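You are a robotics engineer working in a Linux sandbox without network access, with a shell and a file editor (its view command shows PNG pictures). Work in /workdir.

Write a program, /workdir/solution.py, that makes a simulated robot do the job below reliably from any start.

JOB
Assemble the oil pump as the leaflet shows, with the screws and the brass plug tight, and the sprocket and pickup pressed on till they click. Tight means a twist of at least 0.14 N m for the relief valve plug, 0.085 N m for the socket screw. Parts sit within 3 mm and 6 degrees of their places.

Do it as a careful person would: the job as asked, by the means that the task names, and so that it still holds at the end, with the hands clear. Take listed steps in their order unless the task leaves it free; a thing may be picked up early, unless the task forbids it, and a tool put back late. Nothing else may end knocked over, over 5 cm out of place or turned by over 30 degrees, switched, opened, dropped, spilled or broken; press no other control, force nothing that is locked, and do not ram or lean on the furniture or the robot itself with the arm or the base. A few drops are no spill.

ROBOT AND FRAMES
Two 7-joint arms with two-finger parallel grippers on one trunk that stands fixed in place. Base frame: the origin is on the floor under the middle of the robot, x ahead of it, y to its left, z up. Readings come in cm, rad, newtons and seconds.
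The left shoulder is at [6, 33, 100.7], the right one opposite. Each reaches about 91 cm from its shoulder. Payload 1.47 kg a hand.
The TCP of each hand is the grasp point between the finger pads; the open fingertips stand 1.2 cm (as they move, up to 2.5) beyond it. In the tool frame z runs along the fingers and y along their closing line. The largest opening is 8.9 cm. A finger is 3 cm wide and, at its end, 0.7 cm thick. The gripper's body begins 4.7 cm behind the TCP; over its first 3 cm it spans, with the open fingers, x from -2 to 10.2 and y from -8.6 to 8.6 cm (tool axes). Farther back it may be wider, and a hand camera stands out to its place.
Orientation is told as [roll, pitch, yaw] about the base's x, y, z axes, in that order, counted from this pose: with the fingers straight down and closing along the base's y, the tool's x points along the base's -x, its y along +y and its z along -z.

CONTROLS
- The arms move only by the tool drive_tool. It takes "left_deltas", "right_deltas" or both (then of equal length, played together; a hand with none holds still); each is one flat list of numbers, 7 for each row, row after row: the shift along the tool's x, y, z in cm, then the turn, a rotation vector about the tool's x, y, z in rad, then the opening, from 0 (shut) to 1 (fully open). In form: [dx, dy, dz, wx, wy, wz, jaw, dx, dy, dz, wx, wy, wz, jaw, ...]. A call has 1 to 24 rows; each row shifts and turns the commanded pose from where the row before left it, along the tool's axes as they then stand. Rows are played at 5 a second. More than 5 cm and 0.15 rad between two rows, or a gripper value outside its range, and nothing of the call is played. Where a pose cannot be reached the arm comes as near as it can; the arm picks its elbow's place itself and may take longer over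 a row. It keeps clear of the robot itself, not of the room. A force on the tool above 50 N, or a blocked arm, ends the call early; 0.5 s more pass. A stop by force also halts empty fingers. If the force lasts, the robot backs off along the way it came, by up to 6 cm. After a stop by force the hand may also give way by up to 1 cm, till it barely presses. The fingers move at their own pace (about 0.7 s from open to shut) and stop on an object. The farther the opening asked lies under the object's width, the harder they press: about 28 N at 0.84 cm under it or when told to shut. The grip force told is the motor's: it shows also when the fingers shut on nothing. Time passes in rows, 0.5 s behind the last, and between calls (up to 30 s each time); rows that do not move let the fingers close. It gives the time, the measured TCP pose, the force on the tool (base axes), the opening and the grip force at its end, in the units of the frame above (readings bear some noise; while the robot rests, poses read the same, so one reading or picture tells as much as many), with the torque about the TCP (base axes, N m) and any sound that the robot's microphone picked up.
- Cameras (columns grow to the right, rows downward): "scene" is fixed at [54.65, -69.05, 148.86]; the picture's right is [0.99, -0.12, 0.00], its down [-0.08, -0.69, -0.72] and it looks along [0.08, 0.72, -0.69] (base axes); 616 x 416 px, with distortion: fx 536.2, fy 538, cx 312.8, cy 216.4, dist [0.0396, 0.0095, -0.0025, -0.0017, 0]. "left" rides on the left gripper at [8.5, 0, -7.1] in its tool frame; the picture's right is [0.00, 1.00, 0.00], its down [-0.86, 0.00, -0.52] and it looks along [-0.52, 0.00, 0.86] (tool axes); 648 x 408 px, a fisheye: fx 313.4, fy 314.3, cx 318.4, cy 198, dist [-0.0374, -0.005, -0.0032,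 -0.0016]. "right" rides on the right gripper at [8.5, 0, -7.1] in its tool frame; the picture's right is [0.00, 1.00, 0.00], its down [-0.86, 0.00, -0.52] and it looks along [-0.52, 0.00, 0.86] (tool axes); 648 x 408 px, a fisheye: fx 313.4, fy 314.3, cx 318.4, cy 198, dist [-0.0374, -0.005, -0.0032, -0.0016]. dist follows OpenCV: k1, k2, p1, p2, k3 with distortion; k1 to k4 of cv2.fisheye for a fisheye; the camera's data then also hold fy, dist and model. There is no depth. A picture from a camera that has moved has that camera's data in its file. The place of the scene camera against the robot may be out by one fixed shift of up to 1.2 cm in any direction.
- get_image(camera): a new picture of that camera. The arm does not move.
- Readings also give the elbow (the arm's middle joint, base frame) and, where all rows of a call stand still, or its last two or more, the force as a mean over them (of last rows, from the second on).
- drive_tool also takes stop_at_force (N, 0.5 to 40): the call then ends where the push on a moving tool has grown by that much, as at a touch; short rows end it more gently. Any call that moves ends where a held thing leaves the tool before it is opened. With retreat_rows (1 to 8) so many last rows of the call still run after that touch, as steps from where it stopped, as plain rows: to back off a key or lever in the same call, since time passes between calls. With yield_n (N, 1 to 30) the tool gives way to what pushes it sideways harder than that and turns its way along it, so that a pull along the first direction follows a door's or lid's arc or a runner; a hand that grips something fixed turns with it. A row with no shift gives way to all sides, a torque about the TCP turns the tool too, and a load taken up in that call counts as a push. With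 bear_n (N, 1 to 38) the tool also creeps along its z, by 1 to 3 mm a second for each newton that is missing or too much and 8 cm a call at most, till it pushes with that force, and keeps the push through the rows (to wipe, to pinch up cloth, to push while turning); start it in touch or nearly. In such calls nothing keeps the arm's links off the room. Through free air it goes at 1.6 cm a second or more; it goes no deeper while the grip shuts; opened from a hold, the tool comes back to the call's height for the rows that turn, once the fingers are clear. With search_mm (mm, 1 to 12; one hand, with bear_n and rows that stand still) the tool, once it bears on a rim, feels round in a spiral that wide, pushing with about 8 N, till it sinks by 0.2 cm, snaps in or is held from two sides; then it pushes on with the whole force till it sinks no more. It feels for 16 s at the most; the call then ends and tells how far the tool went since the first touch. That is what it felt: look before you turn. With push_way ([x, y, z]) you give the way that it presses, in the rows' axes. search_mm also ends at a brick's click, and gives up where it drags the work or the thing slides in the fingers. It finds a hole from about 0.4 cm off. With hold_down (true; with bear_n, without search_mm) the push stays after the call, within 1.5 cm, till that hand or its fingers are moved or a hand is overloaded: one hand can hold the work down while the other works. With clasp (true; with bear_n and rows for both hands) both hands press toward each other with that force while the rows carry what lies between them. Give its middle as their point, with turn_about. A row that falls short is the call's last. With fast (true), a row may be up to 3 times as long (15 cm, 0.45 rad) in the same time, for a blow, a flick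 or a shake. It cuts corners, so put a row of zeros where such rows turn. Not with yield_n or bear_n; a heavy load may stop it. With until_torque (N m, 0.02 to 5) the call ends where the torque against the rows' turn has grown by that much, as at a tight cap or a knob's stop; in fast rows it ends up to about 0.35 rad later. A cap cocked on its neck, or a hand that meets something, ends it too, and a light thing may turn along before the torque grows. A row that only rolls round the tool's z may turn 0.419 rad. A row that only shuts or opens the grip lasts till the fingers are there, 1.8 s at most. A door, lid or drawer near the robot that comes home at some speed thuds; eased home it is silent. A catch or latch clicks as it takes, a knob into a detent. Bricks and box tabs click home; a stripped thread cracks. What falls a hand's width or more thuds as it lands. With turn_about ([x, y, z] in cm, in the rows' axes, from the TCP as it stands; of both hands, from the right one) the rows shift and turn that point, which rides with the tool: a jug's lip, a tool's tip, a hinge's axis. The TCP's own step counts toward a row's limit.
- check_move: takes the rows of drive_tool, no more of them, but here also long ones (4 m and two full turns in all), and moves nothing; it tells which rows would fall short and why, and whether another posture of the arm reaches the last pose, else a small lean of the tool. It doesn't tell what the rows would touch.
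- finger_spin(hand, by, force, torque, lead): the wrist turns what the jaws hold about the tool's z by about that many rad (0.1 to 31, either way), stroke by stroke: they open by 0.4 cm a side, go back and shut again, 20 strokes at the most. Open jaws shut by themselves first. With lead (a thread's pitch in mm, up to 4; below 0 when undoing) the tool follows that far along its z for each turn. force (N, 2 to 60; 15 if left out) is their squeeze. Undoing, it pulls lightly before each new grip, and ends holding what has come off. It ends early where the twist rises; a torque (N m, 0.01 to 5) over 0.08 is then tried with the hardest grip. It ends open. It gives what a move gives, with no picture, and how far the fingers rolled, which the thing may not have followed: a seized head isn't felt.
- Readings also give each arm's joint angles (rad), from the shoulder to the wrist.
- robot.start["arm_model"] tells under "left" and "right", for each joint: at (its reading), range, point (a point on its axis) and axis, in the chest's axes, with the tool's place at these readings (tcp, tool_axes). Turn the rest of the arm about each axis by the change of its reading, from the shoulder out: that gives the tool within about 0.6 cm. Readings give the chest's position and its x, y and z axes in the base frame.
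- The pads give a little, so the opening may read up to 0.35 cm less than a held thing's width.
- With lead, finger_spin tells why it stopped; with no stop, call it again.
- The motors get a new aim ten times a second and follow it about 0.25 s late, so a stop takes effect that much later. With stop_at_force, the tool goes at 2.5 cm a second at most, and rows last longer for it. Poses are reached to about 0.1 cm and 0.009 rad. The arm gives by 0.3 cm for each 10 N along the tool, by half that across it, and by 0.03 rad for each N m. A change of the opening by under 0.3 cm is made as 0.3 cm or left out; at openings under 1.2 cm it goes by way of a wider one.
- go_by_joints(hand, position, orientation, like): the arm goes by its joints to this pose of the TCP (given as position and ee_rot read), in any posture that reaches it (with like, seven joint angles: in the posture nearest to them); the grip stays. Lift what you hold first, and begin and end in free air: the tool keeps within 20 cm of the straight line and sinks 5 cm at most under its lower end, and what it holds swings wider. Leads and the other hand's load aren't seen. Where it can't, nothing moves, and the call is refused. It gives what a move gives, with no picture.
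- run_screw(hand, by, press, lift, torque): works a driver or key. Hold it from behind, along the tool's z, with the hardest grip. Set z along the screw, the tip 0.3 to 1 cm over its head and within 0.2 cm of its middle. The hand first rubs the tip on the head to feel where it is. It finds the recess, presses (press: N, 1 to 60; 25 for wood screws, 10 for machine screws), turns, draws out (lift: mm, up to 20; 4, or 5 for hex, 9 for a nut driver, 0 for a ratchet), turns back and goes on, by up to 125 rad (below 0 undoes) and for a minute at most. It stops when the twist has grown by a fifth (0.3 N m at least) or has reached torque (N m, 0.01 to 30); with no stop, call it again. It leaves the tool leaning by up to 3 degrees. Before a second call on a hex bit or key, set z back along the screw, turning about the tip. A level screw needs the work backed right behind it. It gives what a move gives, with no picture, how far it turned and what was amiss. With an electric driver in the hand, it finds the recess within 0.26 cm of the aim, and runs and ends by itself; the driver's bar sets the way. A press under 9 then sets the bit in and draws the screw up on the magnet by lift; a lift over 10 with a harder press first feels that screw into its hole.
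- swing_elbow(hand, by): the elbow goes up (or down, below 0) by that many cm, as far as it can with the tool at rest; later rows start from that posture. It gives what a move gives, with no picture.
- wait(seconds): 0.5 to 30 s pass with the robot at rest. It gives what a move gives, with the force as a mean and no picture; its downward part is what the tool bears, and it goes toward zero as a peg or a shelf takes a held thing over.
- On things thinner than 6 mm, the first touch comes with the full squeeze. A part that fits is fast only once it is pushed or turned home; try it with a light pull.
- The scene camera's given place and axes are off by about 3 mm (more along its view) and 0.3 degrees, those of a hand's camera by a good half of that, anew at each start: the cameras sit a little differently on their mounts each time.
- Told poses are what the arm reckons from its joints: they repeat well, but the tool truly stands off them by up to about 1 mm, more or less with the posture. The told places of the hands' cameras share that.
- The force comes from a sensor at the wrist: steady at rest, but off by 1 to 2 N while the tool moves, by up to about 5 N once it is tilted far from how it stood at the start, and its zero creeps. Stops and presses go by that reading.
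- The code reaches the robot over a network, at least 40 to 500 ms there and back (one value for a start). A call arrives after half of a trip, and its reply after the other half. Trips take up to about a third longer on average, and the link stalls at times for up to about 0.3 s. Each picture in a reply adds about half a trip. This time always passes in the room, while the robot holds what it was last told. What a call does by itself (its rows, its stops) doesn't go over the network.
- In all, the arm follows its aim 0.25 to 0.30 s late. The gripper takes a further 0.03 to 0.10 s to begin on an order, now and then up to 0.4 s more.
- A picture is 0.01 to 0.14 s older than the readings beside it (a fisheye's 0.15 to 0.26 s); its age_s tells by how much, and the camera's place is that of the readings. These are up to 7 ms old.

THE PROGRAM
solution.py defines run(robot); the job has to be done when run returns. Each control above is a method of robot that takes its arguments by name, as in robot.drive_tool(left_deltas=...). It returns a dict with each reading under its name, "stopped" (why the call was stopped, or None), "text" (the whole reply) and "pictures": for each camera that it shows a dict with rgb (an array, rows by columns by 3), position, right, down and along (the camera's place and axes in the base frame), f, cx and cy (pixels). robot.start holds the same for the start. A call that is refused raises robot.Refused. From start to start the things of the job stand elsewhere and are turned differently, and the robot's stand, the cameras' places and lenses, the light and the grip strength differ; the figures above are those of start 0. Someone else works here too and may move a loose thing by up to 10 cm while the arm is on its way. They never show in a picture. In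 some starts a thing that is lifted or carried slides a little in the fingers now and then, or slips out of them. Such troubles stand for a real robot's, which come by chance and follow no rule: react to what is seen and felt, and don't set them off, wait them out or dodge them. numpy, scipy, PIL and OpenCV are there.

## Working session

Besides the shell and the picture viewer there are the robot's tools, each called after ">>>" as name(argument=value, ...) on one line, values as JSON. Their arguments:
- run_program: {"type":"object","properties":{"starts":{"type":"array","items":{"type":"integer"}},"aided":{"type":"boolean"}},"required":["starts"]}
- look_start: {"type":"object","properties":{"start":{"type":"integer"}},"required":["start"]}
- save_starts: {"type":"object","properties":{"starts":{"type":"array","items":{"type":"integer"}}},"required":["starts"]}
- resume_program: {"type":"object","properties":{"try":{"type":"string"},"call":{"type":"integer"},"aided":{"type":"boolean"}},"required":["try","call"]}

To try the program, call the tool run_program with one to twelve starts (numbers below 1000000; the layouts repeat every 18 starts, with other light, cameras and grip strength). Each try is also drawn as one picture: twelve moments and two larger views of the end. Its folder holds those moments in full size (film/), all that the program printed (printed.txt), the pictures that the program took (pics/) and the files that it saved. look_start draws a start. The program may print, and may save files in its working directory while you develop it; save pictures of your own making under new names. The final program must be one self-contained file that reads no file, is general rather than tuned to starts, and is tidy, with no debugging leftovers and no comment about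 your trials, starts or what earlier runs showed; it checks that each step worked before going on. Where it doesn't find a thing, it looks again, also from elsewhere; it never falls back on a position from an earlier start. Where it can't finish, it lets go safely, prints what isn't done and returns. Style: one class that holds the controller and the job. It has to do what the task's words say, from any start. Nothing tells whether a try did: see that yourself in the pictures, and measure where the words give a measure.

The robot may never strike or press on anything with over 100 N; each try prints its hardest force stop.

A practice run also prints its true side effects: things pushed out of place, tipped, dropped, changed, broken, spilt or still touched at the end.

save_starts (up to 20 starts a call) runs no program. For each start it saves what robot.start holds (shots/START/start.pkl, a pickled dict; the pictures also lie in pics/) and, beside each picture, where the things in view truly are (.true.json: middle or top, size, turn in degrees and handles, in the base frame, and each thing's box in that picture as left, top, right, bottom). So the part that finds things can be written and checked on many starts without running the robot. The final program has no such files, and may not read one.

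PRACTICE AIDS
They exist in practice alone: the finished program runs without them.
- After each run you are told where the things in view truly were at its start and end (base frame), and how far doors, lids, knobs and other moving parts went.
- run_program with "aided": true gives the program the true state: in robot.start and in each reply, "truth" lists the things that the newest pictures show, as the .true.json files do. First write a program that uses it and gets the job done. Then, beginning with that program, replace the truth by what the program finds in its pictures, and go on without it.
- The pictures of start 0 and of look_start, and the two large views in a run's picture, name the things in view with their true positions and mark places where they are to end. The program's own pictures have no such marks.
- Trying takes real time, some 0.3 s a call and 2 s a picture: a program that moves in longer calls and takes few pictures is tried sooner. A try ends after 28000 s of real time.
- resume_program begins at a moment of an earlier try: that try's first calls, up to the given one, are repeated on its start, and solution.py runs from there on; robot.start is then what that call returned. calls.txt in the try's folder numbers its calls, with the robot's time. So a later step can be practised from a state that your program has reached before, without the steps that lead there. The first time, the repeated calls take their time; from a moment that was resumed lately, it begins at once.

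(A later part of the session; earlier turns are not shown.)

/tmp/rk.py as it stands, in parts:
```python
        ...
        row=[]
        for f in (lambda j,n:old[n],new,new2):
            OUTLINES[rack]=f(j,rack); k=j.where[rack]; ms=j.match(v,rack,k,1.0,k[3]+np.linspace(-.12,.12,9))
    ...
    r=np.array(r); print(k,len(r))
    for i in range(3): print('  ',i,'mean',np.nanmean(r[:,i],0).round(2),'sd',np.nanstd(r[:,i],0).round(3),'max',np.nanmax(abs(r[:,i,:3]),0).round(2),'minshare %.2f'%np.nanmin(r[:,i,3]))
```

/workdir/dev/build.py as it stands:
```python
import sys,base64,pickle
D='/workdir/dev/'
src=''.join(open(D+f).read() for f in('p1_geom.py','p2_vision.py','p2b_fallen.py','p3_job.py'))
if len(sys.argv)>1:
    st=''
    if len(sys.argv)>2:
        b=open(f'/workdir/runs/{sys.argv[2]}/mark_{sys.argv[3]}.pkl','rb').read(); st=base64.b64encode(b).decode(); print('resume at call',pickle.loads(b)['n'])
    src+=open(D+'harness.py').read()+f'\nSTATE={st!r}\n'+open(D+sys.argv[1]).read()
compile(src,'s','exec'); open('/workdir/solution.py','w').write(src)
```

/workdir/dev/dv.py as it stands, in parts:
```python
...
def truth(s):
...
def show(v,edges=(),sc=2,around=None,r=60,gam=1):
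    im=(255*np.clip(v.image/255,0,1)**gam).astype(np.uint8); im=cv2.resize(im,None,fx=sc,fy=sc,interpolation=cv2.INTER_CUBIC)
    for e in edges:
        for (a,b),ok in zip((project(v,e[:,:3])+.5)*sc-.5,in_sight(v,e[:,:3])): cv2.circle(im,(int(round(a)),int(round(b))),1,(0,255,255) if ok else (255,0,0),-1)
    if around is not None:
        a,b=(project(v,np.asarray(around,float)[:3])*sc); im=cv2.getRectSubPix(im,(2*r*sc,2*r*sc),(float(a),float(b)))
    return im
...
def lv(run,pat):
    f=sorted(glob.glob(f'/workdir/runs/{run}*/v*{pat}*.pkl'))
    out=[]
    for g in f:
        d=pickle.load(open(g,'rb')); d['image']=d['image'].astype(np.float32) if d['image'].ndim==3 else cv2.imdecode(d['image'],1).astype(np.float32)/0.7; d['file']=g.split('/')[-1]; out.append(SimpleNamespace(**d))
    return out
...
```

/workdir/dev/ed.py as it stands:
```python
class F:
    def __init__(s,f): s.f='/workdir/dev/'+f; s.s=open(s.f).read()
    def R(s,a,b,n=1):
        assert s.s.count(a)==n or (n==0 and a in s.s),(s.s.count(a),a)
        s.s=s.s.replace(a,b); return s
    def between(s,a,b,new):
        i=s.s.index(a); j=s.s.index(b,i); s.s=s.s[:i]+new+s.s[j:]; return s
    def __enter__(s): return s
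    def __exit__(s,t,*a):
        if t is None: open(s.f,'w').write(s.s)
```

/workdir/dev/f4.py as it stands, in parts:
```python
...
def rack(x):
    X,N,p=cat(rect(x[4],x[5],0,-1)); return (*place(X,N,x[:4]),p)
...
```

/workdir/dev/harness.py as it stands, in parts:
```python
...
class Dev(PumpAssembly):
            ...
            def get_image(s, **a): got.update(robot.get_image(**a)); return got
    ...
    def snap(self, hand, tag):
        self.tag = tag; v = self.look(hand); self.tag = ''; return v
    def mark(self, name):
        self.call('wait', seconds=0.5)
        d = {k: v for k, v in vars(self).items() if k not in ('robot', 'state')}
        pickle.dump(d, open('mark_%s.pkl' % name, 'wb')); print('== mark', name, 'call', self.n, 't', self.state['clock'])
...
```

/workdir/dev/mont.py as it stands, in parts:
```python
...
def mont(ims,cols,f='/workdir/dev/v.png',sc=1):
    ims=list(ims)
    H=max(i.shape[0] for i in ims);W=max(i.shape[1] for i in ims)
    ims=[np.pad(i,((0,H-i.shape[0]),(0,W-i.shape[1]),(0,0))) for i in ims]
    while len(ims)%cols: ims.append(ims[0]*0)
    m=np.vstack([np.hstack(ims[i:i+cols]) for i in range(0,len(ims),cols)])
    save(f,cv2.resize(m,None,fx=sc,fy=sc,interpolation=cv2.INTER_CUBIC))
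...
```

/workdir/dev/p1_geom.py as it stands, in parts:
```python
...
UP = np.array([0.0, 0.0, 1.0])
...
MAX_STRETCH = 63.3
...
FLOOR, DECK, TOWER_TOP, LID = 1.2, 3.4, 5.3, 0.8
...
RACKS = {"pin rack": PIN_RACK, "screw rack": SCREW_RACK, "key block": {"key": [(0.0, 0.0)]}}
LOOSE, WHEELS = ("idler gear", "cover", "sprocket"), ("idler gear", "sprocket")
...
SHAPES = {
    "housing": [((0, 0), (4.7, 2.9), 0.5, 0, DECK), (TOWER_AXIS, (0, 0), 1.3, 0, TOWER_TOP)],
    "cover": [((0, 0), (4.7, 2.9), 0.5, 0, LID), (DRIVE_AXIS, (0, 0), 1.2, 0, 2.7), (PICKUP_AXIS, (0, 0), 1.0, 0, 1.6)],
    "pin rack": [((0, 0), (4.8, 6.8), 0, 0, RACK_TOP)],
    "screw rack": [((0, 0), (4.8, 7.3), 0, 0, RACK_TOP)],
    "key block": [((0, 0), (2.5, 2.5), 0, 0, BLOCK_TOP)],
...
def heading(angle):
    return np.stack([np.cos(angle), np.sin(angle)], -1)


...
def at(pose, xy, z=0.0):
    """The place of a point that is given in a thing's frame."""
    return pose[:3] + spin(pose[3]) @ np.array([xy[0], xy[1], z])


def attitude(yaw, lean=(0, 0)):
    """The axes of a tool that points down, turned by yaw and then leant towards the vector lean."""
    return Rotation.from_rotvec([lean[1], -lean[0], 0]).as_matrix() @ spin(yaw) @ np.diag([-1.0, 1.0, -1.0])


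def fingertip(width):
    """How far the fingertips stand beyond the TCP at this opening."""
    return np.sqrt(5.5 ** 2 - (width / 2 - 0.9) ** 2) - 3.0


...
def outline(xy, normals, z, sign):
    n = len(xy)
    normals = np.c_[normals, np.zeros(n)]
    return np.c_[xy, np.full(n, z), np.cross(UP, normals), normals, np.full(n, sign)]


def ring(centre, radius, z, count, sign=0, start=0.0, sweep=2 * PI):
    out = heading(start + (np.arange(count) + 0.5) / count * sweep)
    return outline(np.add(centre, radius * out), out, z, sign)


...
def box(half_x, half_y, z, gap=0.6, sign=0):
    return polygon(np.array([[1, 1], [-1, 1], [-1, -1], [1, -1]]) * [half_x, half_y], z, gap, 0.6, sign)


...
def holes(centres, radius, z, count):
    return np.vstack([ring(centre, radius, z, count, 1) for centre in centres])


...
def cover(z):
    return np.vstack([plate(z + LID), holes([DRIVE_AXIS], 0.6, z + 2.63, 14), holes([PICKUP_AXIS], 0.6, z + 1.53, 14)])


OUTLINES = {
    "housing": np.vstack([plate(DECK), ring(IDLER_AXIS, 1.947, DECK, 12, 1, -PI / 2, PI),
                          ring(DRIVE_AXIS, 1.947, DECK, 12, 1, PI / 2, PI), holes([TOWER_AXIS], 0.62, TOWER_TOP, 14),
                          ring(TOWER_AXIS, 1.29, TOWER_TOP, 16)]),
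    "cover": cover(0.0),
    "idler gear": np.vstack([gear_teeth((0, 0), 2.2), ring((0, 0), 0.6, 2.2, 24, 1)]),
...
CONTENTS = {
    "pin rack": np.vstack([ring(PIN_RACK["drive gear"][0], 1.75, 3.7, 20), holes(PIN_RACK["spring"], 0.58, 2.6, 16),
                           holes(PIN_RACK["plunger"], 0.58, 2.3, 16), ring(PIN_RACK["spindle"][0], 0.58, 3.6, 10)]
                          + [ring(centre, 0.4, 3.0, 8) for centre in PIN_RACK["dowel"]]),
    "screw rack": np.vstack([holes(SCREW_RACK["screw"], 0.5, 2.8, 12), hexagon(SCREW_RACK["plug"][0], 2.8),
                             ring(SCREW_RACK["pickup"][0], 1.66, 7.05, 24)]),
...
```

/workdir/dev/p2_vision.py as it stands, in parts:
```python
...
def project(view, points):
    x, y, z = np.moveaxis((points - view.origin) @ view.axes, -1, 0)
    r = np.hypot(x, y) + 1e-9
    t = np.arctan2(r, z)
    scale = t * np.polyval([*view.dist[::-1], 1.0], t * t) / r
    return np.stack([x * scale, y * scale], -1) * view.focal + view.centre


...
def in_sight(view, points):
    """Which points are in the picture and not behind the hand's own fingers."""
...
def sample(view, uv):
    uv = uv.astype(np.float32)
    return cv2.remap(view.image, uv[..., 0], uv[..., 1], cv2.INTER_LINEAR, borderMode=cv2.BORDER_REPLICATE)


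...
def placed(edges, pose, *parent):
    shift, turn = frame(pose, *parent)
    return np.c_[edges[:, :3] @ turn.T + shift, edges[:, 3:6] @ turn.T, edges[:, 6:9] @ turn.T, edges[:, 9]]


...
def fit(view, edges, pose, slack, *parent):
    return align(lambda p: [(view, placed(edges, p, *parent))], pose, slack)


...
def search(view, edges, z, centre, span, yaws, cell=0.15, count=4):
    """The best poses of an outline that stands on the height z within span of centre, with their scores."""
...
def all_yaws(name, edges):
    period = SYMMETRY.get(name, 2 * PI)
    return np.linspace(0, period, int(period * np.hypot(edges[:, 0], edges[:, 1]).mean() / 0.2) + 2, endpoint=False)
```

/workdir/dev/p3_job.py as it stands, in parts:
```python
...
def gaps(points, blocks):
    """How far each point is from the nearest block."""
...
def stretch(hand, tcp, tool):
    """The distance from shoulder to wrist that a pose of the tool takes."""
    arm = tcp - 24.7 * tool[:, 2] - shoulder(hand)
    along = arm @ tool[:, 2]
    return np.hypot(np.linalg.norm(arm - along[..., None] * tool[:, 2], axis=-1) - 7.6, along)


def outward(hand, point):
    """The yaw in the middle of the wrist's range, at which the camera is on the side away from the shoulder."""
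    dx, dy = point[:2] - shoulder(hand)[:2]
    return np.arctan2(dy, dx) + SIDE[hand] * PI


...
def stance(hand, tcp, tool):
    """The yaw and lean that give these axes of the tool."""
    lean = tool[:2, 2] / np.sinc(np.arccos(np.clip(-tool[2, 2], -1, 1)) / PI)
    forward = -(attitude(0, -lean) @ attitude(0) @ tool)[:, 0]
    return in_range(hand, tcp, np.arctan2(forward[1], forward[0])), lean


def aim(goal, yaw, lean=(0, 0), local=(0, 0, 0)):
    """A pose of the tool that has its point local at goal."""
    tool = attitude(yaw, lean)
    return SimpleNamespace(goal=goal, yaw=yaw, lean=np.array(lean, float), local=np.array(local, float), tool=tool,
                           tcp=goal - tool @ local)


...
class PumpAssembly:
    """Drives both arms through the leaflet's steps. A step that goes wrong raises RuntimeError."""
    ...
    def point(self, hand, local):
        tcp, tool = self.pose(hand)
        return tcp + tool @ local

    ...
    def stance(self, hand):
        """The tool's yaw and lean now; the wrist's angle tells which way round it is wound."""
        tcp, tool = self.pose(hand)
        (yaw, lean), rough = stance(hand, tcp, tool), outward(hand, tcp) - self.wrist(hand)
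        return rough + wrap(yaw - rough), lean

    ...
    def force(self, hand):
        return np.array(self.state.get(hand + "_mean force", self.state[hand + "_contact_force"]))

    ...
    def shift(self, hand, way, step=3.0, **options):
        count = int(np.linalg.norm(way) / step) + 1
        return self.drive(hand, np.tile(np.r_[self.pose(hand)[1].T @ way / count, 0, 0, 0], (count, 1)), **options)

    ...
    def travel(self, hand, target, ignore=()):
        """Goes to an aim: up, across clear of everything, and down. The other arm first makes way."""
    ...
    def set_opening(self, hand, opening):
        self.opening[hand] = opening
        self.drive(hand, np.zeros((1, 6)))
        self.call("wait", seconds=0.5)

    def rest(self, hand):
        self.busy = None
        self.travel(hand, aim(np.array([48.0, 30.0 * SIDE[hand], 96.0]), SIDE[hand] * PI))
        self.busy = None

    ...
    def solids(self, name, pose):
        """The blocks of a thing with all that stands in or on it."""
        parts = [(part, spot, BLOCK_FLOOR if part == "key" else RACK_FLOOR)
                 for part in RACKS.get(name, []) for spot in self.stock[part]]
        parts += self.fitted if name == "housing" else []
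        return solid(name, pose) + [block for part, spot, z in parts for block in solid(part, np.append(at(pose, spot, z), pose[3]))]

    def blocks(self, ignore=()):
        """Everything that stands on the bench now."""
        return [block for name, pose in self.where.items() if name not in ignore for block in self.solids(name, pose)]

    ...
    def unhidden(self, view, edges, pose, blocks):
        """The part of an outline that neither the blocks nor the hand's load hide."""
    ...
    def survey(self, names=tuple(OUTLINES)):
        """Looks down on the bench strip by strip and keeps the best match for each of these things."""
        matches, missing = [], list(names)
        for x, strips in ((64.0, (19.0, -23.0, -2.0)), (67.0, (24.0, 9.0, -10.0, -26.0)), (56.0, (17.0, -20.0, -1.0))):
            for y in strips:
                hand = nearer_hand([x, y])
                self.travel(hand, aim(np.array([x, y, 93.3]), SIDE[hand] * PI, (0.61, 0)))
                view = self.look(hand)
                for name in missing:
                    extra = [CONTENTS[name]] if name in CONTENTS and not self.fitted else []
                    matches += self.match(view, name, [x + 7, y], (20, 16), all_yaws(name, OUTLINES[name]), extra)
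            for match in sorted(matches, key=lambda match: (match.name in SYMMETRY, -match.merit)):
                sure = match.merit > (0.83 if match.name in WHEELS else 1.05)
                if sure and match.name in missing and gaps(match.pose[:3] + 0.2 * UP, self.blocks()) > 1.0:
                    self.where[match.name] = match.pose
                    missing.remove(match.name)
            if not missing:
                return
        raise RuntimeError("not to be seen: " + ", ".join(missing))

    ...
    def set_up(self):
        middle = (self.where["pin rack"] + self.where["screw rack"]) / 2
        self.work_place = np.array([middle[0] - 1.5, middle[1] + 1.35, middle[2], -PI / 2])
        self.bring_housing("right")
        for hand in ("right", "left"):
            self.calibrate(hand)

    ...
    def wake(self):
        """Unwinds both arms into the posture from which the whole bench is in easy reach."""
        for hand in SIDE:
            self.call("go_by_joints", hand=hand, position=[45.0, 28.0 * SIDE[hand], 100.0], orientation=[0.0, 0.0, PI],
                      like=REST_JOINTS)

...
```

```bash
cd /workdir/dev; cat > /tmp/a.py <<'E'
exec(open('/workdir/dev/dv.py').read())
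ims=[]
for run in ['026_start111','026_start104','027_start116','027_start117']:
    fs=sorted(glob.glob('/workdir/runs/'+run+'/v*.pkl')); i=[k for k,f in enumerate(fs) if 'grip key' in f][0]
    v=lv(run,fs[i-1].split('/v')[-1][:-4])[0]
    e=placed(np.vstack([OUTLINES['key block'],box(2.5,2.5,0,.6)]),np.array([75.53,-26.5,74.04,0]))
    ims.append(show(v,[e[::2]],2,[75.5,-26.5,79],85))
mont(ims,4)
E
python3 /tmp/a.py
```

```text
(no output)
```

View /workdir/dev/v.png

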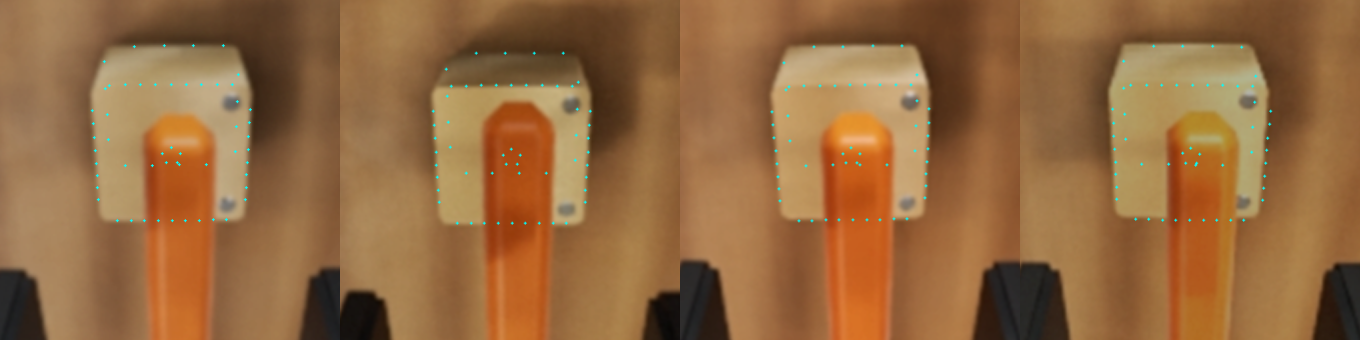

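```bash
cd /workdir/dev; cat > /tmp/e.py <<'E'
exec(open('/workdir/dev/ed.py').read())
with F('p1_geom.py') as f:
    f.between('    "pin rack": box(4.8, 6.8','}\n\nKEY_TIP','''    **{name: np.vstack([box(*SHAPES[name][0][1], z, 0.35) for z in (0, SHAPES[name][0][4])]) for name in RACKS},
''')
with F('p3_job.py') as f:
    f.between('    def match(self, view','    def locate','''    def outline(self, name):
        """The edges that a thing has as it is now."""
        if name in RACKS:
            return np.vstack([OUTLINES[name]] + [holes([spot], radius + 0.04, top, 10) for spot, radius, top in self.vacant(name)])
        return cover(DECK) if name == "housing" and self.has("cover") else OUTLINES[name]

    def match(self, view, name, centre, span, yaws, extra=()):
        """The poses that a thing may have in a view, best first, with the share of its outline that meets edges."""
        edges, near, others, matches = self.outline(name), np.max(span) < 2, self.blocks([name]), []
        sought = edges[edges[:, 2] > 0]
        if near and name in RACKS:
            sought = np.vstack([self.unhidden(view, edges, centre, others + self.solids(name, centre)), sought[:1]])
        for pose, score in search(view, np.vstack([sought, *extra]), self.bench[view.hand], centre, span, yaws,
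                                  *((0.1, 1) if near else (0.14, 4))):
            if near or gaps(pose[:3] + 0.2 * UP, others) > 1.0:
                for flip in (0, PI) if name in ("cover", "housing") and np.ptp(yaws) > 6 else (0,):
                    guess = pose + [0, 0, 0, flip]
                    seen = self.unhidden(view, edges, guess, others + self.solids(name, guess))
                    if len(seen) > len(sought) / 4:
                        found, share = fit(view, seen, guess, [1, 1, 0 if name in WHEELS else 0.2, 0.2])
                        matches.append(SimpleNamespace(name=name, pose=found, share=share, merit=share + score / 2))
        return sorted(matches, key=lambda match: -match.merit)

''')
    f.R('''    def has(self, name):''','''    def vacant(self, rack):
        """The place, radius and height of each empty hole of a rack."""
        return [(spot, SHAPES[part][0][2] if part != "drive gear" else 0.6, SHAPES[rack][0][4])
                for part, spots in RACKS[rack].items() for spot in spots if spot not in self.stock[part]]

    def has(self, name):''')
with F('p1_geom.py') as f:
    f.R('"drive gear": [(1.92, 0.8, 3.0), (0.6, 0, 7.0)]','"drive gear": [(0.6, 0, 7.0), (1.92, 0.8, 3.0)]')
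with F('p3_job.py') as f:
    f.R('SHAPES[part][0][2] if part != "drive gear" else 0.6','SHAPES[part][0][2]')
    f.R('self.stock[name][0], SHAPES[name][-1][4]','self.stock[name][0], tallness(name)')
    f.R('top - max(shape[4] for shape in SHAPES[held.name])','top - tallness(held.name)')
with F('p1_geom.py') as f:
    f.R('def unit(v):','''def tallness(name):
    return max(top for *_, top in SHAPES[name])


def unit(v):''')
E
python3 /tmp/e.py; sed -i 's/for f in (lambda j,n:old\[n\],new,new2):/for f in (lambda j,n:old[n],):/; s/for i in range(3): print/for i in range(1): print/' /tmp/rk.py; python3 /tmp/rk.py
cat > /tmp/sv.py <<'E'
exec(open('/workdir/dev/dv.py').read())
for s in list(range(104,116)):
    vs=lv('026_start%d'%s,'00[01]?_')[:2]; out=[]
    j=PumpAssembly(SimpleNamespace(start={}))
    for name,v in (('pin rack',vs[0]),('screw rack',vs[1]),('key block',vs[1])):
        m=j.match(v,name,[71,v.tcp[1]],(20,16),all_yaws(name,OUTLINES[name]),[CONTENTS[name]])
        out.append('%s %.2f/%.2f'%((m[0].pose-truth(s)[name]).round(1),m[0].merit,m[1].merit if len(m)>1 else 0))
    print(s,*out)
E
python3 /tmp/sv.py
```

```text
('pin rack', '026') 52
   0 mean [-0.02  0.    0.05  0.93] sd [0.032 0.05  0.034 0.061] max [0.07 0.12 0.17] minshare 0.77
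('screw rack', '026') 31
   0 mean [ 0.03 -0.06 -0.03  0.86] sd [0.055 0.027 0.042 0.074] max [0.13 0.1  0.12] minshare 0.68
('key block', '026') 5
   0 mean [ 0.04 -0.02  0.05  0.92] sd [0.021 0.032 0.046 0.081] max [0.08 0.07 0.12] minshare 0.77
('pin rack', '027') 15
   0 mean [-0.03  0.03  0.03  0.89] sd [0.026 0.037 0.012 0.071] max [0.09 0.07 0.05] minshare 0.77
('screw rack', '027') 18
   0 mean [-0.01 -0.02 -0.05  0.76] sd [0.054 0.026 0.053 0.066] max [0.1  0.08 0.11] minshare 0.59
('key block', '027') 3
   0 mean [-0.02  0.03  0.03  0.92] sd [0.043 0.019 0.071 0.054] max [0.07 0.06 0.13] minshare 0.85
104 [-0.1  0.   0.1  0. ] 1.41/0.97 [ 0.2  0.  -0.  -0. ] 1.45/0.91 [ 0.1 -0.  -0.1 -0. ] 1.17/0.88
105 [-0.1  0.2  0.5  0. ] 1.39/0.89 [ 0.2  0.   0.1 -0. ] 1.45/0.92 [0.1 0.  0.2 0. ] 1.09/0.87
106 [ 0.1 -0.1 -0.  -0. ] 1.43/1.01 [ 0.1 -0.   0.3  0. ] 1.44/0.90 [ 0.1 -0.1 -0.1 -0. ] 1.14/0.70
107 [-0.   0.1  0.1  0. ] 1.42/0.98 [ 0.1 -0.1 -0.3  0. ] 1.44/0.88 [ 0.   0.  -0.1 -0. ] 1.20/0.82
108 [-0.  -0.   0.7 -0. ] 1.38/0.96 [0.1 0.1 0.  0. ] 1.46/0.91 [-0.1  0.2  0.3  0. ] 1.12/0.77
109 [-0.1  0.2  0.2 -0. ] 1.41/0.93 [ 0.2 -0.1 -0.3 -0. ] 1.45/0.95 [ 0.1 -0.  -0.2 -0. ] 1.23/0.82
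110 [-0.2  0.1  0.1  0. ] 1.42/0.95 [ 0.2  0.  -0.1  0. ] 1.45/0.91 [ 0.   0.1  0.2 -0. ] 0.99/0.79
111 [-0.1  0.1  0.5 -0. ] 1.41/0.97 [0.  0.1 0.4 0. ] 1.45/0.89 [-0.2  0.3  0.8  0. ] 1.01/0.88
112 [0.2 0.3 0.1 0. ] 1.41/0.95 [ 0.1  0.  -0.1  0. ] 1.46/0.89 [-0.1  0.1  0.3  0. ] 1.05/0.78
113 [-0.1 -0.2  0.6 -0. ] 1.39/0.95 [ 0.2 -0.1  0.1 -0. ] 1.45/0.92 [ 0.1  0.   0.5 -0. ] 1.13/0.80
114 [ 0.1  0.1  0.  -0. ] 1.42/0.97 [ 0.1  0.2 -0.2 -0. ] 1.45/0.90 [-0.1  0.2  0.1  0. ] 1.21/0.95
115 [ 0.2 -0.  -0.  -0. ] 1.43/0.97 [ 0.   0.1 -0.1 -0. ] 1.44/0.88 [-0.  -0.1 -0.4 -0. ] 1.07/0.70
```

```bash
cd /workdir/dev; cat > /tmp/sv.py <<'E'
exec(open('/workdir/dev/dv.py').read())
name='key block'
for C in ([CONTENTS[name]],[],[box(0.9,3.55,9.6,0.3)]):
  print()
  for s in list(range(104,116)):
    vs=lv('026_start%d'%s,'00[01]?_')[:3]; 
    j=PumpAssembly(SimpleNamespace(start={})); j.where={k:v for k,v in truth(s).items() if k in('pin rack','screw rack','housing','cover')}
    ms=sorted([m for v in vs for m in j.match(v,name,[71,v.tcp[1]],(20,16),all_yaws(name,OUTLINES[name]),C)],key=lambda m:-m.merit)
    t=[m for m in ms if np.linalg.norm((m.pose-truth(s)[name])[:2])<.6]; f=[m for m in ms if np.linalg.norm((m.pose-truth(s)[name])[:2])>2.5]
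    print('%.2f(%.2f)/%.2f'%(t[0].merit,t[0].share,f[0].merit) if t else 'none',end=' ')
E
python3 /tmp/sv.py
```

```text
Traceback (most recent call last):
  File "/tmp/sv.py", line 10, in <module>
    print('%.2f(%.2f)/%.2f'%(t[0].merit,t[0].share,f[0].merit) if t else 'none',end=' ')
                                                   ~^^^
IndexError: list index out of range
```

```bash
cd /workdir/dev; sed -i 's/f\[0\].merit) if t/f[0].merit if f else 0) if t/' /tmp/sv.py; python3 /tmp/sv.py
```

```text
1.17(0.78)/0.00 1.09(0.69)/0.54 1.14(0.75)/0.40 1.20(0.80)/0.35 1.12(0.73)/0.49 1.23(0.84)/0.00 0.99(0.60)/0.00 1.01(0.62)/0.51 1.05(0.66)/0.38 1.13(0.71)/0.00 1.21(0.84)/0.34 1.07(0.69)/0.49 
1.11(0.80)/0.00 1.12(0.69)/0.00 1.03(0.77)/0.80 1.11(0.80)/0.67 1.16(0.73)/0.00 1.26(0.84)/0.00 1.04(0.61)/0.00 0.88(0.62)/0.63 1.10(0.66)/0.00 1.06(0.71)/0.00 1.14(0.85)/0.00 0.97(0.71)/0.00 
1.05(0.76)/0.00 1.01(0.68)/0.44 1.05(0.77)/0.46 1.10(0.77)/0.40 1.05(0.74)/0.00 1.19(0.85)/0.00 0.90(0.59)/0.00 0.92(0.64)/0.43 1.02(0.68)/0.00 1.02(0.71)/0.00 1.15(0.85)/0.00 1.02(0.71)/0.61 
```

```bash
cd /workdir/dev; sed -i 's/(0.83 if match.name in WHEELS else 1.05)/(0.83 if match.name in SYMMETRY else 1.05)/' p3_job.py; cat > e12.py <<'E'
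def run(robot):
    j=Dev(robot); j.wake(); j.survey(); j.set_up(); j.rest('left'); j.mark('3'); hand='left'
    print([np.round(x['range'],2).tolist() for x in robot.start['arm_model']['left']['joints']] if 'joints' in robot.start['arm_model']['left'] else str(robot.start['arm_model']['left'])[:600])
    class Stop(Exception): pass
    def check(t):
        tcp,tool=j.pose(hand); ang=np.hstack(j.stance(hand)); rows=[]; turn=np.r_[t.yaw,t.lean]-ang; up=t.tcp+5*UP
        for k in range(8):
            ang=ang+turn/8; f=attitude(ang[0],ang[1:]); rows.append(np.r_[tool.T@(up-tcp)/8,Rotation.from_matrix(tool.T@f).as_rotvec(),0.3]); tool=f
        rows.append(np.r_[tool.T@(-5*UP),0,0,0,0.3])
        return robot.check_move(left_deltas=np.ravel(rows).tolist())
    seen=set()
    for P in ((59,19,77),(54,6,74.4),(61,8,74.4),(68,8,74.4),(75.5,26.5,82),(52,20,74.4)):
        P=np.array(P,float); print(P)
        for pitch in (-45,-30,-18,0,30,45,60,72):
            line=''
            for aside in (-2.6,-2.1,-1.6,-1.0,-0.5,0,0.5,1.0,1.6,2.1,2.6):
                yaw=outward(hand,P)+aside; t=aim(P,yaw,-np.radians(pitch)*heading(yaw),[0,0,2.2]); r=check(t); txt=r['text']
                ok='short' not in txt.split('\n')[0] or 'no row' in txt.lower() or 'none' in txt.lower()
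                if len(seen)<3 and (txt[:25] not in seen): seen.add(txt[:25]); print('TEXT',txt[:400],[k for k in r if k not in j.state])
                s=stretch(hand,t.tcp,t.tool)<MAX_STRETCH
                line+={(1,1):'o',(0,0):'.',(1,0):'+',(0,1):'X'}[int(ok),int(s)]
                pickle.dump((P,pitch,aside,txt),open('probe.pkl','ab'))
            print('%4d'%pitch,line)
    P=np.array([54,6,74.]); j.set_opening(hand,1.6)
    for pitch in (0,-18,30,45,60,72,0):
        yaw=outward(hand,P); t=aim(P+2.5*UP,yaw,-np.radians(pitch)*heading(yaw),[0,0,2.5]); j.travel(hand,t)
        low=lambda: j.point(hand,[-1.5*np.sign(pitch),0,fingertip(1.6)])[2]-74
        j.shift(hand,-(low()-0.5)*UP); r=j.shift(hand,-1.2*UP,0.1,stop_at_force=3); print('touch',pitch,r,'%.2f'%low(),j.force(hand),np.round(j.state['left_joint angles'],2))
        if pitch==72: j.robot.get_image(camera='scene'); j.snap(hand,'lean')
        j.shift(hand,3*UP)
    j.rest(hand)
E
python3 build.py e12.py
```

```text
(no output)
```

>>> run_program(starts=[104])

```text
start 104: the program ran to its end; ended at 388 s after 624 calls; force stops 0; side effects: none; picture: runs/028_start104/film.png
truly, at the start (base frame, cm): pump housing middle [72.6, -0.8, 76.7], turned -106.0 degrees; dowel pin middle [59.0, 23.0, 75.9], turned -90.0 degrees; dowel pin middle [59.0, 19.0, 75.9], turned -90.0 degrees; idler spindle middle [59.0, 14.5, 76.2], turned -90.0 degrees; idler gear middle [75.5, 13.2, 75.1], turned -58.0 degrees; drive gear middle [64.0, 14.5, 78.2], turned -90.0 degrees; relief plunger middle [64.0, 23.0, 75.6], turned -90.0 degrees; relief spring middle [64.0, 19.0, 75.8], turned -90.0 degrees; pump cover middle [74.9, 25.4, 75.3], turned -108.0 degrees; socket screw middle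 [58.9, -18.1, 75.8], turned -90.0 degrees; socket screw middle [58.9, -21.7, 75.8], turned -90.0 degrees; socket screw middle [58.9, -25.3, 75.8], turned -90.0 degrees; socket screw middle [58.9, -28.9, 75.8], turned -90.0 degrees; relief valve plug middle [63.9, -18.7, 75.8], turned -90.0 degrees; drive sprocket middle [69.6, -14.6, 74.8], turned -77.0 degrees; oil pickup middle [63.9, -23.9, 77.9], turned -90.0 degrees
truly, at the end (base frame, cm): pump housing middle [60.1, -2.4, 76.7], turned -90.0 degrees; dowel pin middle [59.0, 23.0, 75.9], turned -90.0 degrees; dowel pin middle [59.0, 19.0, 75.9], turned -90.0 degrees; idler spindle middle [59.0, 14.5, 76.2], turned -90.0 degrees; idler gear middle [75.5, 13.2, 75.1], turned -58.0 degrees; drive gear middle [64.0, 14.5, 78.2], turned -90.0 degrees; relief plunger middle [64.0, 23.0, 75.6], turned -90.0 degrees; relief spring middle [64.0, 19.0, 75.8], turned -90.0 degrees; pump cover middle [74.9, 25.4, 75.3], turned -108.0 degrees; socket screw middle [58.9, -18.1, 75.8], turned -90.0 degrees; socket screw middle [58.9, -21.7, 75.8], turned -90.0 degrees; socket screw middle [58.9, -25.3, 75.8], turned -90.0 degrees; socket screw middle [58.9, -28.9, 75.8], turned -90.0 degrees; relief valve plug middle [63.9, -18.7, 75.8], turned -90.0 degrees; drive sprocket middle [69.6, -14.6, 74.8], turned -77.0 degrees; oil pickup middle [63.9, -23.9, 77.9], turned -90.0 degrees
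32.27], [35.76, 21.43, 32.27], [42.6, 18.11, 22.57]], 'axis': [[0.0, 0.0, -1.0], [0.6254, 0.7803, 0.0], [0.2244, -0.1799, -0.9578], [0.4261, 0.902, -0.0695], [-0.8905, 0.4317, 0.1434], [0.4362, 0.8998, -0.0001], [0.0, 0.0001, 1.0]], 'slides': [False, False, Fa
[59. 19. 77.]
TEXT every row is in reach ['every row is in reach']
TEXT left hand would fall short: row 8 (row 8: the arm is stretched; short by 1.2 cm and 0.052 rad; no clear posture reaches the last pose from here; it does with the tool turned by [-0.035, -0.227, -0.122] rad about the base axes) ['left hand would fall short']
 -45 oooo...oooo
 -30 ooooooooooo
 -18 ooooooooooo
   0 ooooooooooo
  30 ooooooooooo
  45 .ooooooooo.
  60 .+ooooooo+.
  72 ..ooooooo..
[54.   6.  74.4]
 -45 oooo...oooo
 -30 ooooooooooo
 -18 ooooooooooo
   0 ooooooooooo
  30 ooooooooooo
  45 .ooooooooo.
  60 .+ooooooo+.
  72 ..ooooooo..
[61.   8.  74.4]
 -45 ooo.....ooo
 -30 oooo...oooo
 -18 ooooooooooo
   0 ooooooooooo
  30 .ooooooooo.
  45 ..ooooooo..
  60 ..ooooooo..
  72 ..ooooooo..
[68.   8.  74.4]
 -45 ooo.....ooo
 -30 ooo.....ooo
 -18 ooo+...+ooo
   0 ooooooooooo
  30 ..ooooooo..
  45 ..ooooooo..
  60 ..+ooooo+..
  72 ...ooooo...
[75.5 26.5 82. ]
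 -45 oo+.....+oo
 -30 oo+.....+oo
 -18 ooo.....ooo
   0 ooooooooooo
  30 ..+ooooo+..
  45 ...ooooo...
  60 ...ooooo...
  72 ...ooooo...
[52.  20.  74.4]
 -45 ooooooooooo
 -30 ooooooooooo
 -18 ooooooooooo
   0 ooooooooooo
  30 ooooooooooo
  45 ooooooooooo
  60 +ooooooooo+
  72 .ooooooooo.
      [67 340s] drive_tool stopped in row 7 (left hand): touch 
touch 0 False 0.01 [0.2 0.3 0. ] [ 0.79  0.58 -0.3   1.9   0.25  0.7  -0.17]
      [71 346s] drive_tool stopped in row 6 (left hand): touch 
touch -18 False 0.03 [-0.1  0.2  0.2] [ 0.72  0.8  -0.28  1.45  0.21  1.23 -0.12]
      [75 354s] drive_tool stopped in row 7 (left hand): touch 
touch 30 False 0.03 [ 0.6  0.5 -0.5] [ 0.45  0.45  0.15  2.37  0.42 -0.22 -0.38]
      [79 360s] drive_tool stopped in row 6 (left hand): touch 
touch 45 False 0.03 [ 0.9  0.2 -0.3] [ 0.21  0.6   0.36  2.49  0.21 -0.72 -0.3 ]
      [83 366s] drive_tool stopped in row 8 (left hand): touch 
touch 60 False 0.01 [ 1.3  0.5 -0.2] [ 0.19  0.84  0.34  2.47  0.05 -1.19 -0.28]
      [87 372s] drive_tool stopped in row 8 (left hand): touch 
touch 72 False 0.02 [ 1.3  0.6 -0.4] [ 0.22  1.06  0.29  2.37 -0.06 -1.5  -0.28]
      [93 383s] drive_tool stopped in row 6 (left hand): touch 
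touch 0 False 0.02 [0.  0.5 0.8] [ 0.82  0.58 -0.33  1.9   0.29  0.71 -0.2 ]
```

```bash
cd /workdir/dev; cat > /tmp/a.py <<'E'
exec(open('/workdir/dev/dv.py').read())
def maps(v):
    wood=np.stack(np.meshgrid(np.arange(49,74,.3),np.arange(-30,28,.3),[74.]),-1).reshape(-1,3)
    light = np.log(v.image + 4); colour = light - light[..., 1:2] * np.float32([1, 0, 1])
    c,r=project(v,wood[in_sight(v,wood)]).astype(int).T; p=colour[r,c]; p=p[(abs(p-np.median(p,0))<[.18,.6,.2]).all(1)]
    out=[]
    for add,shade in (([.02,.1,.025],[0,0,0]),([.02,9,.025],[0,0,0]),([.02,.15,.025],[.05,-.25,-.06])):
        o=colour-p.mean(0); S=np.cov(p.T)+np.diag(add)**2+np.outer(shade,shade)
        out.append(np.sqrt((o@np.linalg.inv(S)*o).sum(-1)))
    return out,colour,p.mean(0)
ims=[]
for run,pat,k,P in (('027_start117','fell pickup',0,[62,-17,74]),('027_start117','fell spring',0,[61,12,74]),('027_start116','fell spring',0,[58,9,74]),('027_start118','fell pickup',1,[61,-12,74])):
    v=lv(run,pat)[k]; ms,col,m=maps(v); u=project(v,np.array(P,float))
    cr=lambda im: cv2.resize(cv2.getRectSubPix(im,(230,150),(float(u[0]),float(u[1]))),None,fx=1.5,fy=1.5)
    ims+=[cr(show(v,(),1))]+[cr(np.ascontiguousarray(cv2.applyColorMap(np.clip(d*25,0,255).astype(np.uint8),cv2.COLORMAP_JET)[...,::-1])) for d in ms]
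mont(ims,4)
E
python3 /tmp/a.py
```

```text
(no output)
```

View /workdir/dev/v.png

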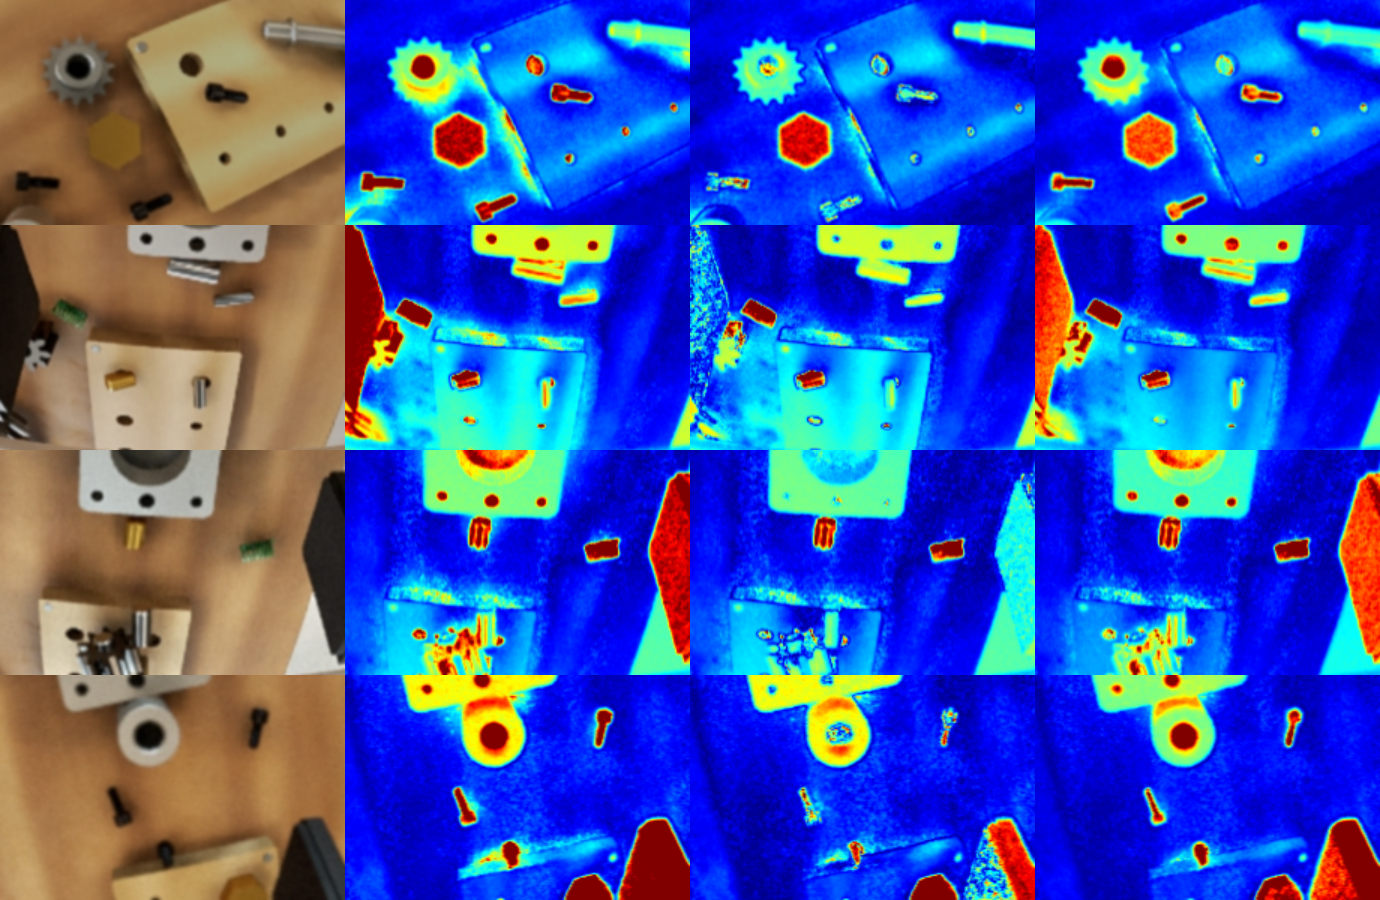

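```bash
cd /workdir/dev; cat > /tmp/a.py <<'E'
exec(open('/workdir/dev/dv.py').read())
wood=np.stack(np.meshgrid(np.arange(49,74,.3),np.arange(-30,28,.3),[74.]),-1).reshape(-1,3)
C={}; rng=np.random.default_rng(0)
for run in sorted(glob.glob('/workdir/runs/02[67]_*')):
    for v in lv(run.split('/')[-1],'_')[12::3]:
        if 'grip' in v.file or v.held or 'fell' in v.file or 'fail' in v.file or '027' in run and int(v.file[1:5])>60: continue
        light=np.log(v.image+4); colour=light-light[...,1:2]*np.float32([1,0,1]); V=SimpleNamespace(image=colour)
        p=wood[in_sight(v,wood)]
        if len(p)<500: continue
        j=PumpAssembly(SimpleNamespace(start={})); j.where=v.where; j.fitted=v.fitted; j.stock={k:j.stock[k][len(j.stock[k])-len(s):] for k,s in v.stock.items()}
        m=np.median(sample(V,project(v,p)[None])[0],0); B=j.blocks()
        def add(n,pts,vis=True):
            pts=np.array(pts); pts=pts[in_sight(v,pts)]
            if vis and len(pts): pts=pts[gaps(pts[:,None]+unit(v.origin-pts)[:,None]*np.arange(.5,12,.25)[:,None],[(b[0],b[1],b[2]+.2*(b[2]>0),b[3],b[4]) for b in B]).min(1)>0]
            if len(pts): C.setdefault(n,[]).append(sample(V,project(v,pts)[None])[0]-m)
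        add('bench',p[rng.integers(len(p),size=300)])
        for r in RACKS:
            hx,hy=SHAPES[r][0][1]; top=SHAPES[r][0][4]; P=v.where[r]
            q=rng.uniform(-.85,.85,(200,2))*[hx,hy]; q=[x for x in q if min(np.hypot(*(x-s)) for ss in RACKS[r].values() for s in ss)>1]
            add('rack top',[at(P,x,top) for x in q]); add('rack side',placed(box(hx+.02,hy+.02,top/2),P)[:,:3]); add('by rack',placed(box(hx+.4,hy+.4,0),P)[:,:3])
            for n in RACKS[r]:
                for s in j.stock[n]:
                    z={'key':9.9,'drive gear':3.3,'pickup':6.9,'plug':2.6}.get(n,tallness(n)+.3); rad={'key':.5,'drive gear':1.3,'pickup':1.2,'plug':1}.get(n,.25)
                    add(n,[at(P,s+rng.uniform(-1,1,2)*rad*.7,z) for _ in range(20)],False)
        add('by housing',placed(box(5.7,3.9,0),v.where['housing'])[:,:3])
        if 'sprocket' in v.where: add('sprocket',placed(ring((0,0),1.35,.4,12),v.where['sprocket'])[:,:3],False)
        if 'idler gear' in v.where: add('idler',placed(ring((0,0),1,2.2,12),v.where['idler gear'])[:,:3],False)
for n,c in C.items():
    c=np.vstack(c); q=np.percentile(c,[3,20,50,80,97],axis=0); print('%-11s'%n,*['%s %s'%(k,' '.join('%5.2f'%x for x in q[:,i])) for i,k in enumerate(['| R','| I','| B'])])
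E
python3 /tmp/a.py
```

```text
bench       | R -0.09 -0.01  0.03  0.07  0.13 | I -0.69 -0.27 -0.04  0.11  0.28 | B -0.14 -0.06 -0.02  0.03  0.16
rack top    | R -0.19 -0.13 -0.09 -0.05  0.01 | I -0.07  0.16  0.28  0.38  0.54 | B -0.09 -0.03  0.02  0.09  0.18
by rack     | R -0.14  0.02  0.08  0.12  0.18 | I -0.95 -0.65 -0.45 -0.23  0.22 | B -0.27 -0.13 -0.07  0.00  0.17
spindle     | R -0.36 -0.28 -0.26 -0.23 -0.17 | I -0.22 -0.06  0.16  0.53  0.83 | B  0.22  0.30  0.34  0.37  0.40
dowel       | R -0.38 -0.31 -0.26 -0.21 -0.07 | I -1.18 -0.47  0.06  0.44  0.66 | B  0.08  0.28  0.36  0.40  0.46
drive gear  | R -0.41 -0.24 -0.15 -0.05  0.10 | I -2.12 -1.02 -0.62 -0.19  0.69 | B -0.11  0.07  0.23  0.32  0.41
spring      | R -1.85 -1.32 -0.84 -0.54 -0.30 | I -1.67 -1.14 -0.72 -0.35  0.43 | B -0.74 -0.48 -0.15  0.07  0.27
plunger     | R -0.16 -0.04  0.04  0.06  0.08 | I -0.51 -0.38 -0.26  0.03  0.46 | B -0.85 -0.74 -0.60 -0.46 -0.13
by housing  | R -0.11  0.03  0.07  0.12  0.21 | I -1.35 -0.81 -0.59 -0.38 -0.07 | B -0.33 -0.12 -0.05  0.02  0.23
idler       | R -0.42 -0.26 -0.20 -0.15  0.01 | I -1.37 -0.94 -0.38  0.07  0.44 | B -0.01  0.23  0.27  0.32  0.44
rack side   | R -0.20 -0.13 -0.01  0.07  0.17 | I -0.81 -0.55 -0.18  0.19  0.52 | B -0.33 -0.15 -0.04  0.08  0.17
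screw       | R -0.30 -0.17 -0.11  0.01  0.26 | I -3.01 -2.50 -1.74 -0.77  0.02 | B -0.24  0.13  0.29  0.34  0.43
plug        | R -0.30  0.02  0.03  0.05  0.10 | I -0.59 -0.48 -0.40 -0.15  0.78 | B -0.73 -0.65 -0.58 -0.49  0.30
pickup      | R -0.26 -0.22 -0.19 -0.15  0.03 | I -1.18 -0.60 -0.16  0.01  0.19 | B -0.05  0.27  0.29  0.32  0.36
sprocket    | R -0.35 -0.28 -0.24 -0.06  0.06 | I -0.93 -0.35  0.00  0.29  0.73 | B -0.07  0.15  0.32  0.37  0.41
key         | R -0.25 -0.01  0.24  0.41  0.47 | I -0.22 -0.09  0.02  0.14  0.16 | B -0.71 -0.62 -0.32  0.03  0.37
```

```bash
cd /workdir/runs; sed -n '/## tighten/,/## put/p' 026_start110/log.txt | cut -c1-110 | grep -v "match\|true" | head -50; grep -h "twist" 026_start1*/log.txt | cut -c1-120
```

```text
## tighten the screws
   grip right key 1.61 [-0.34  0.5  -0.33] [ 0.05  0.02 10.55]
      [559 886s] drive_tool stopped in row 15 (right hand): touch 
   key [ 0.05  0.02 10.55] [ 0.07  0.04 10.56]
    stroke [4.32 2.37 4.97]
    stroke [4.35 2.42 4.86]
    stroke [4.32 2.43 4.8 ]
    stroke [4.29 2.41 4.72]
    stroke [4.31 2.41 4.64]
    stroke [4.27 2.41 4.54]
    stroke [4.29 2.44 4.46]
      [598 990s] drive_tool stopped in row 22 (right hand): the torque grew by the amount asked 
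    stroke [4.28 2.43 4.37]
-0.06 0.00 0.00 0.10 0.11 0.12 0.14 0.17    twist True 9 z 4.36
    stroke [-4.2  -2.64  4.89]
    stroke [-4.44 -2.25  5.24]
    stroke [-4.19 -2.63  4.82]
    stroke [-4.22 -2.64  4.73]
    stroke [-4.46 -2.44  5.08]
    stroke [-4.22 -2.63  4.67]
    stroke [-4.19 -2.32  5.01]
    stroke [-4.47 -2.28  5.02]
    stroke [-4.23 -2.61  4.58]
    stroke [-4.23 -2.65  4.48]
    stroke [-4.27 -2.61  4.39]
      [665 1159s] drive_tool stopped in row 22 (right hand): the torque grew by the amount asked 
    stroke [-4.25 -2.64  4.29]
0.00 -0.01 0.04 0.09 0.09 0.11 0.18    twist True 8 z 4.30
    stroke [-4.25  2.36  4.85]
    stroke [-4.2   2.39  4.77]
    stroke [-4.22  2.4   4.68]
    stroke [-4.26  2.38  4.6 ]
    stroke [-4.24  2.4   4.51]
    stroke [-4.23  2.4   4.46]
    stroke [-4.27  2.39  4.35]
    stroke [-4.3   2.39  4.25]
      [715 1290s] drive_tool stopped in row 19 (right hand): the torque grew by the amount asked 
    stroke [-4.28  2.59  4.18]
-0.06 0.00 0.01 0.01 0.09 0.12 0.13 0.15 0.19    twist True 10 z 4.19
    stroke [ 4.32 -2.55  4.62]
    stroke [ 4.28 -2.59  4.53]
    stroke [ 4.33 -2.55  4.42]
    stroke [ 4.31 -2.58  4.35]
    stroke [ 4.29 -2.57  4.25]
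    stroke [ 4.33 -2.54  4.16]
    stroke [ 4.32 -2.52  4.04]
      [764 1406s] drive_tool stopped in row 16 (right hand): the torque grew by the amount asked 
    stroke [ 4.4  -2.5   4.02]
-0.06 0.01 0.01 0.02 0.11 0.14 0.15 0.17    twist True 9 z 4.02
== mark 17 call 775 t 1420.5
      [363 707s] finger_spin the twist at the wrist rose to the torque asked for {'fingers rolled': 17.645}
-0.10 0.07 0.08 0.08 0.14 0.17 0.20 0.23 0.22 0.14 0.42    twist True 12 z 8.09
-0.06 0.00 0.00 0.07 0.08 0.11 0.13 0.14 0.16    twist True 10 z 4.42
-0.07 -0.01 0.00 0.00 0.13 0.13 0.15 0.17    twist True 9 z 4.37
-0.09 -0.02 -0.01 0.00 0.12 0.14 0.16    twist True 8 z 4.40
0.00 0.00 -0.01 0.05 0.07 0.11 0.12 0.14 0.18    twist True 10 z 4.39
      [371 630s] finger_spin the twist at the wrist rose to the torque asked for {'fingers rolled': 17.61}
-0.06 0.10 0.11 0.14 0.14 0.19 0.18 0.18 0.24 0.19 0.50    twist True 12 z 8.10
      [380 641s] finger_spin the twist at the wrist rose to the torque asked for {'fingers rolled': 17.593}
-0.08 0.14 0.12 0.15 0.13 0.20 0.18 0.22 0.24 0.28    twist True 11 z 8.13
      [348 594s] finger_spin the twist at the wrist rose to the torque asked for {'fingers rolled': 17.925}
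-0.08 0.11 0.13 0.11 0.12 0.16 0.19 0.22 0.19 0.17 0.62    twist True 12 z 8.22
-0.06 0.00 0.00 0.10 0.11 0.12 0.14 0.17    twist True 9 z 4.36
0.00 -0.01 0.04 0.09 0.09 0.11 0.18    twist True 8 z 4.30
-0.06 0.00 0.01 0.01 0.09 0.12 0.13 0.15 0.19    twist True 10 z 4.19
-0.06 0.01 0.01 0.02 0.11 0.14 0.15 0.17    twist True 9 z 4.02
      [370 627s] finger_spin the twist at the wrist rose to the torque asked for {'fingers rolled': 0.175}
-0.07 0.08 0.13 0.12 0.12 0.14 0.20 0.16 0.26 0.26 0.23 0.61    twist True 13 z 8.10
-0.02 0.01 0.02 0.02 0.02 0.02 0.02 0.02 0.02 0.02 0.02 0.03 0.02 0.03 0.02 0.02 0.03 0.03 0.03 0.02 0.02    twist False
      [378 637s] finger_spin the twist at the wrist rose to the torque asked for {'fingers rolled': 2.321}
-0.11 0.10 0.15 0.13 0.14 0.23 0.21 0.15 0.30    twist True 10 z 8.37
-0.07 0.00 0.01 0.09 0.10 0.12 0.15 0.18    twist True 9 z 4.45
      [365 697s] finger_spin the twist at the wrist rose to the torque asked for {'fingers rolled': 17.907}
-0.06 0.06 0.09 0.11 0.14 0.17 0.22 0.23 0.24 0.18 0.45    twist True 12 z 8.27
```

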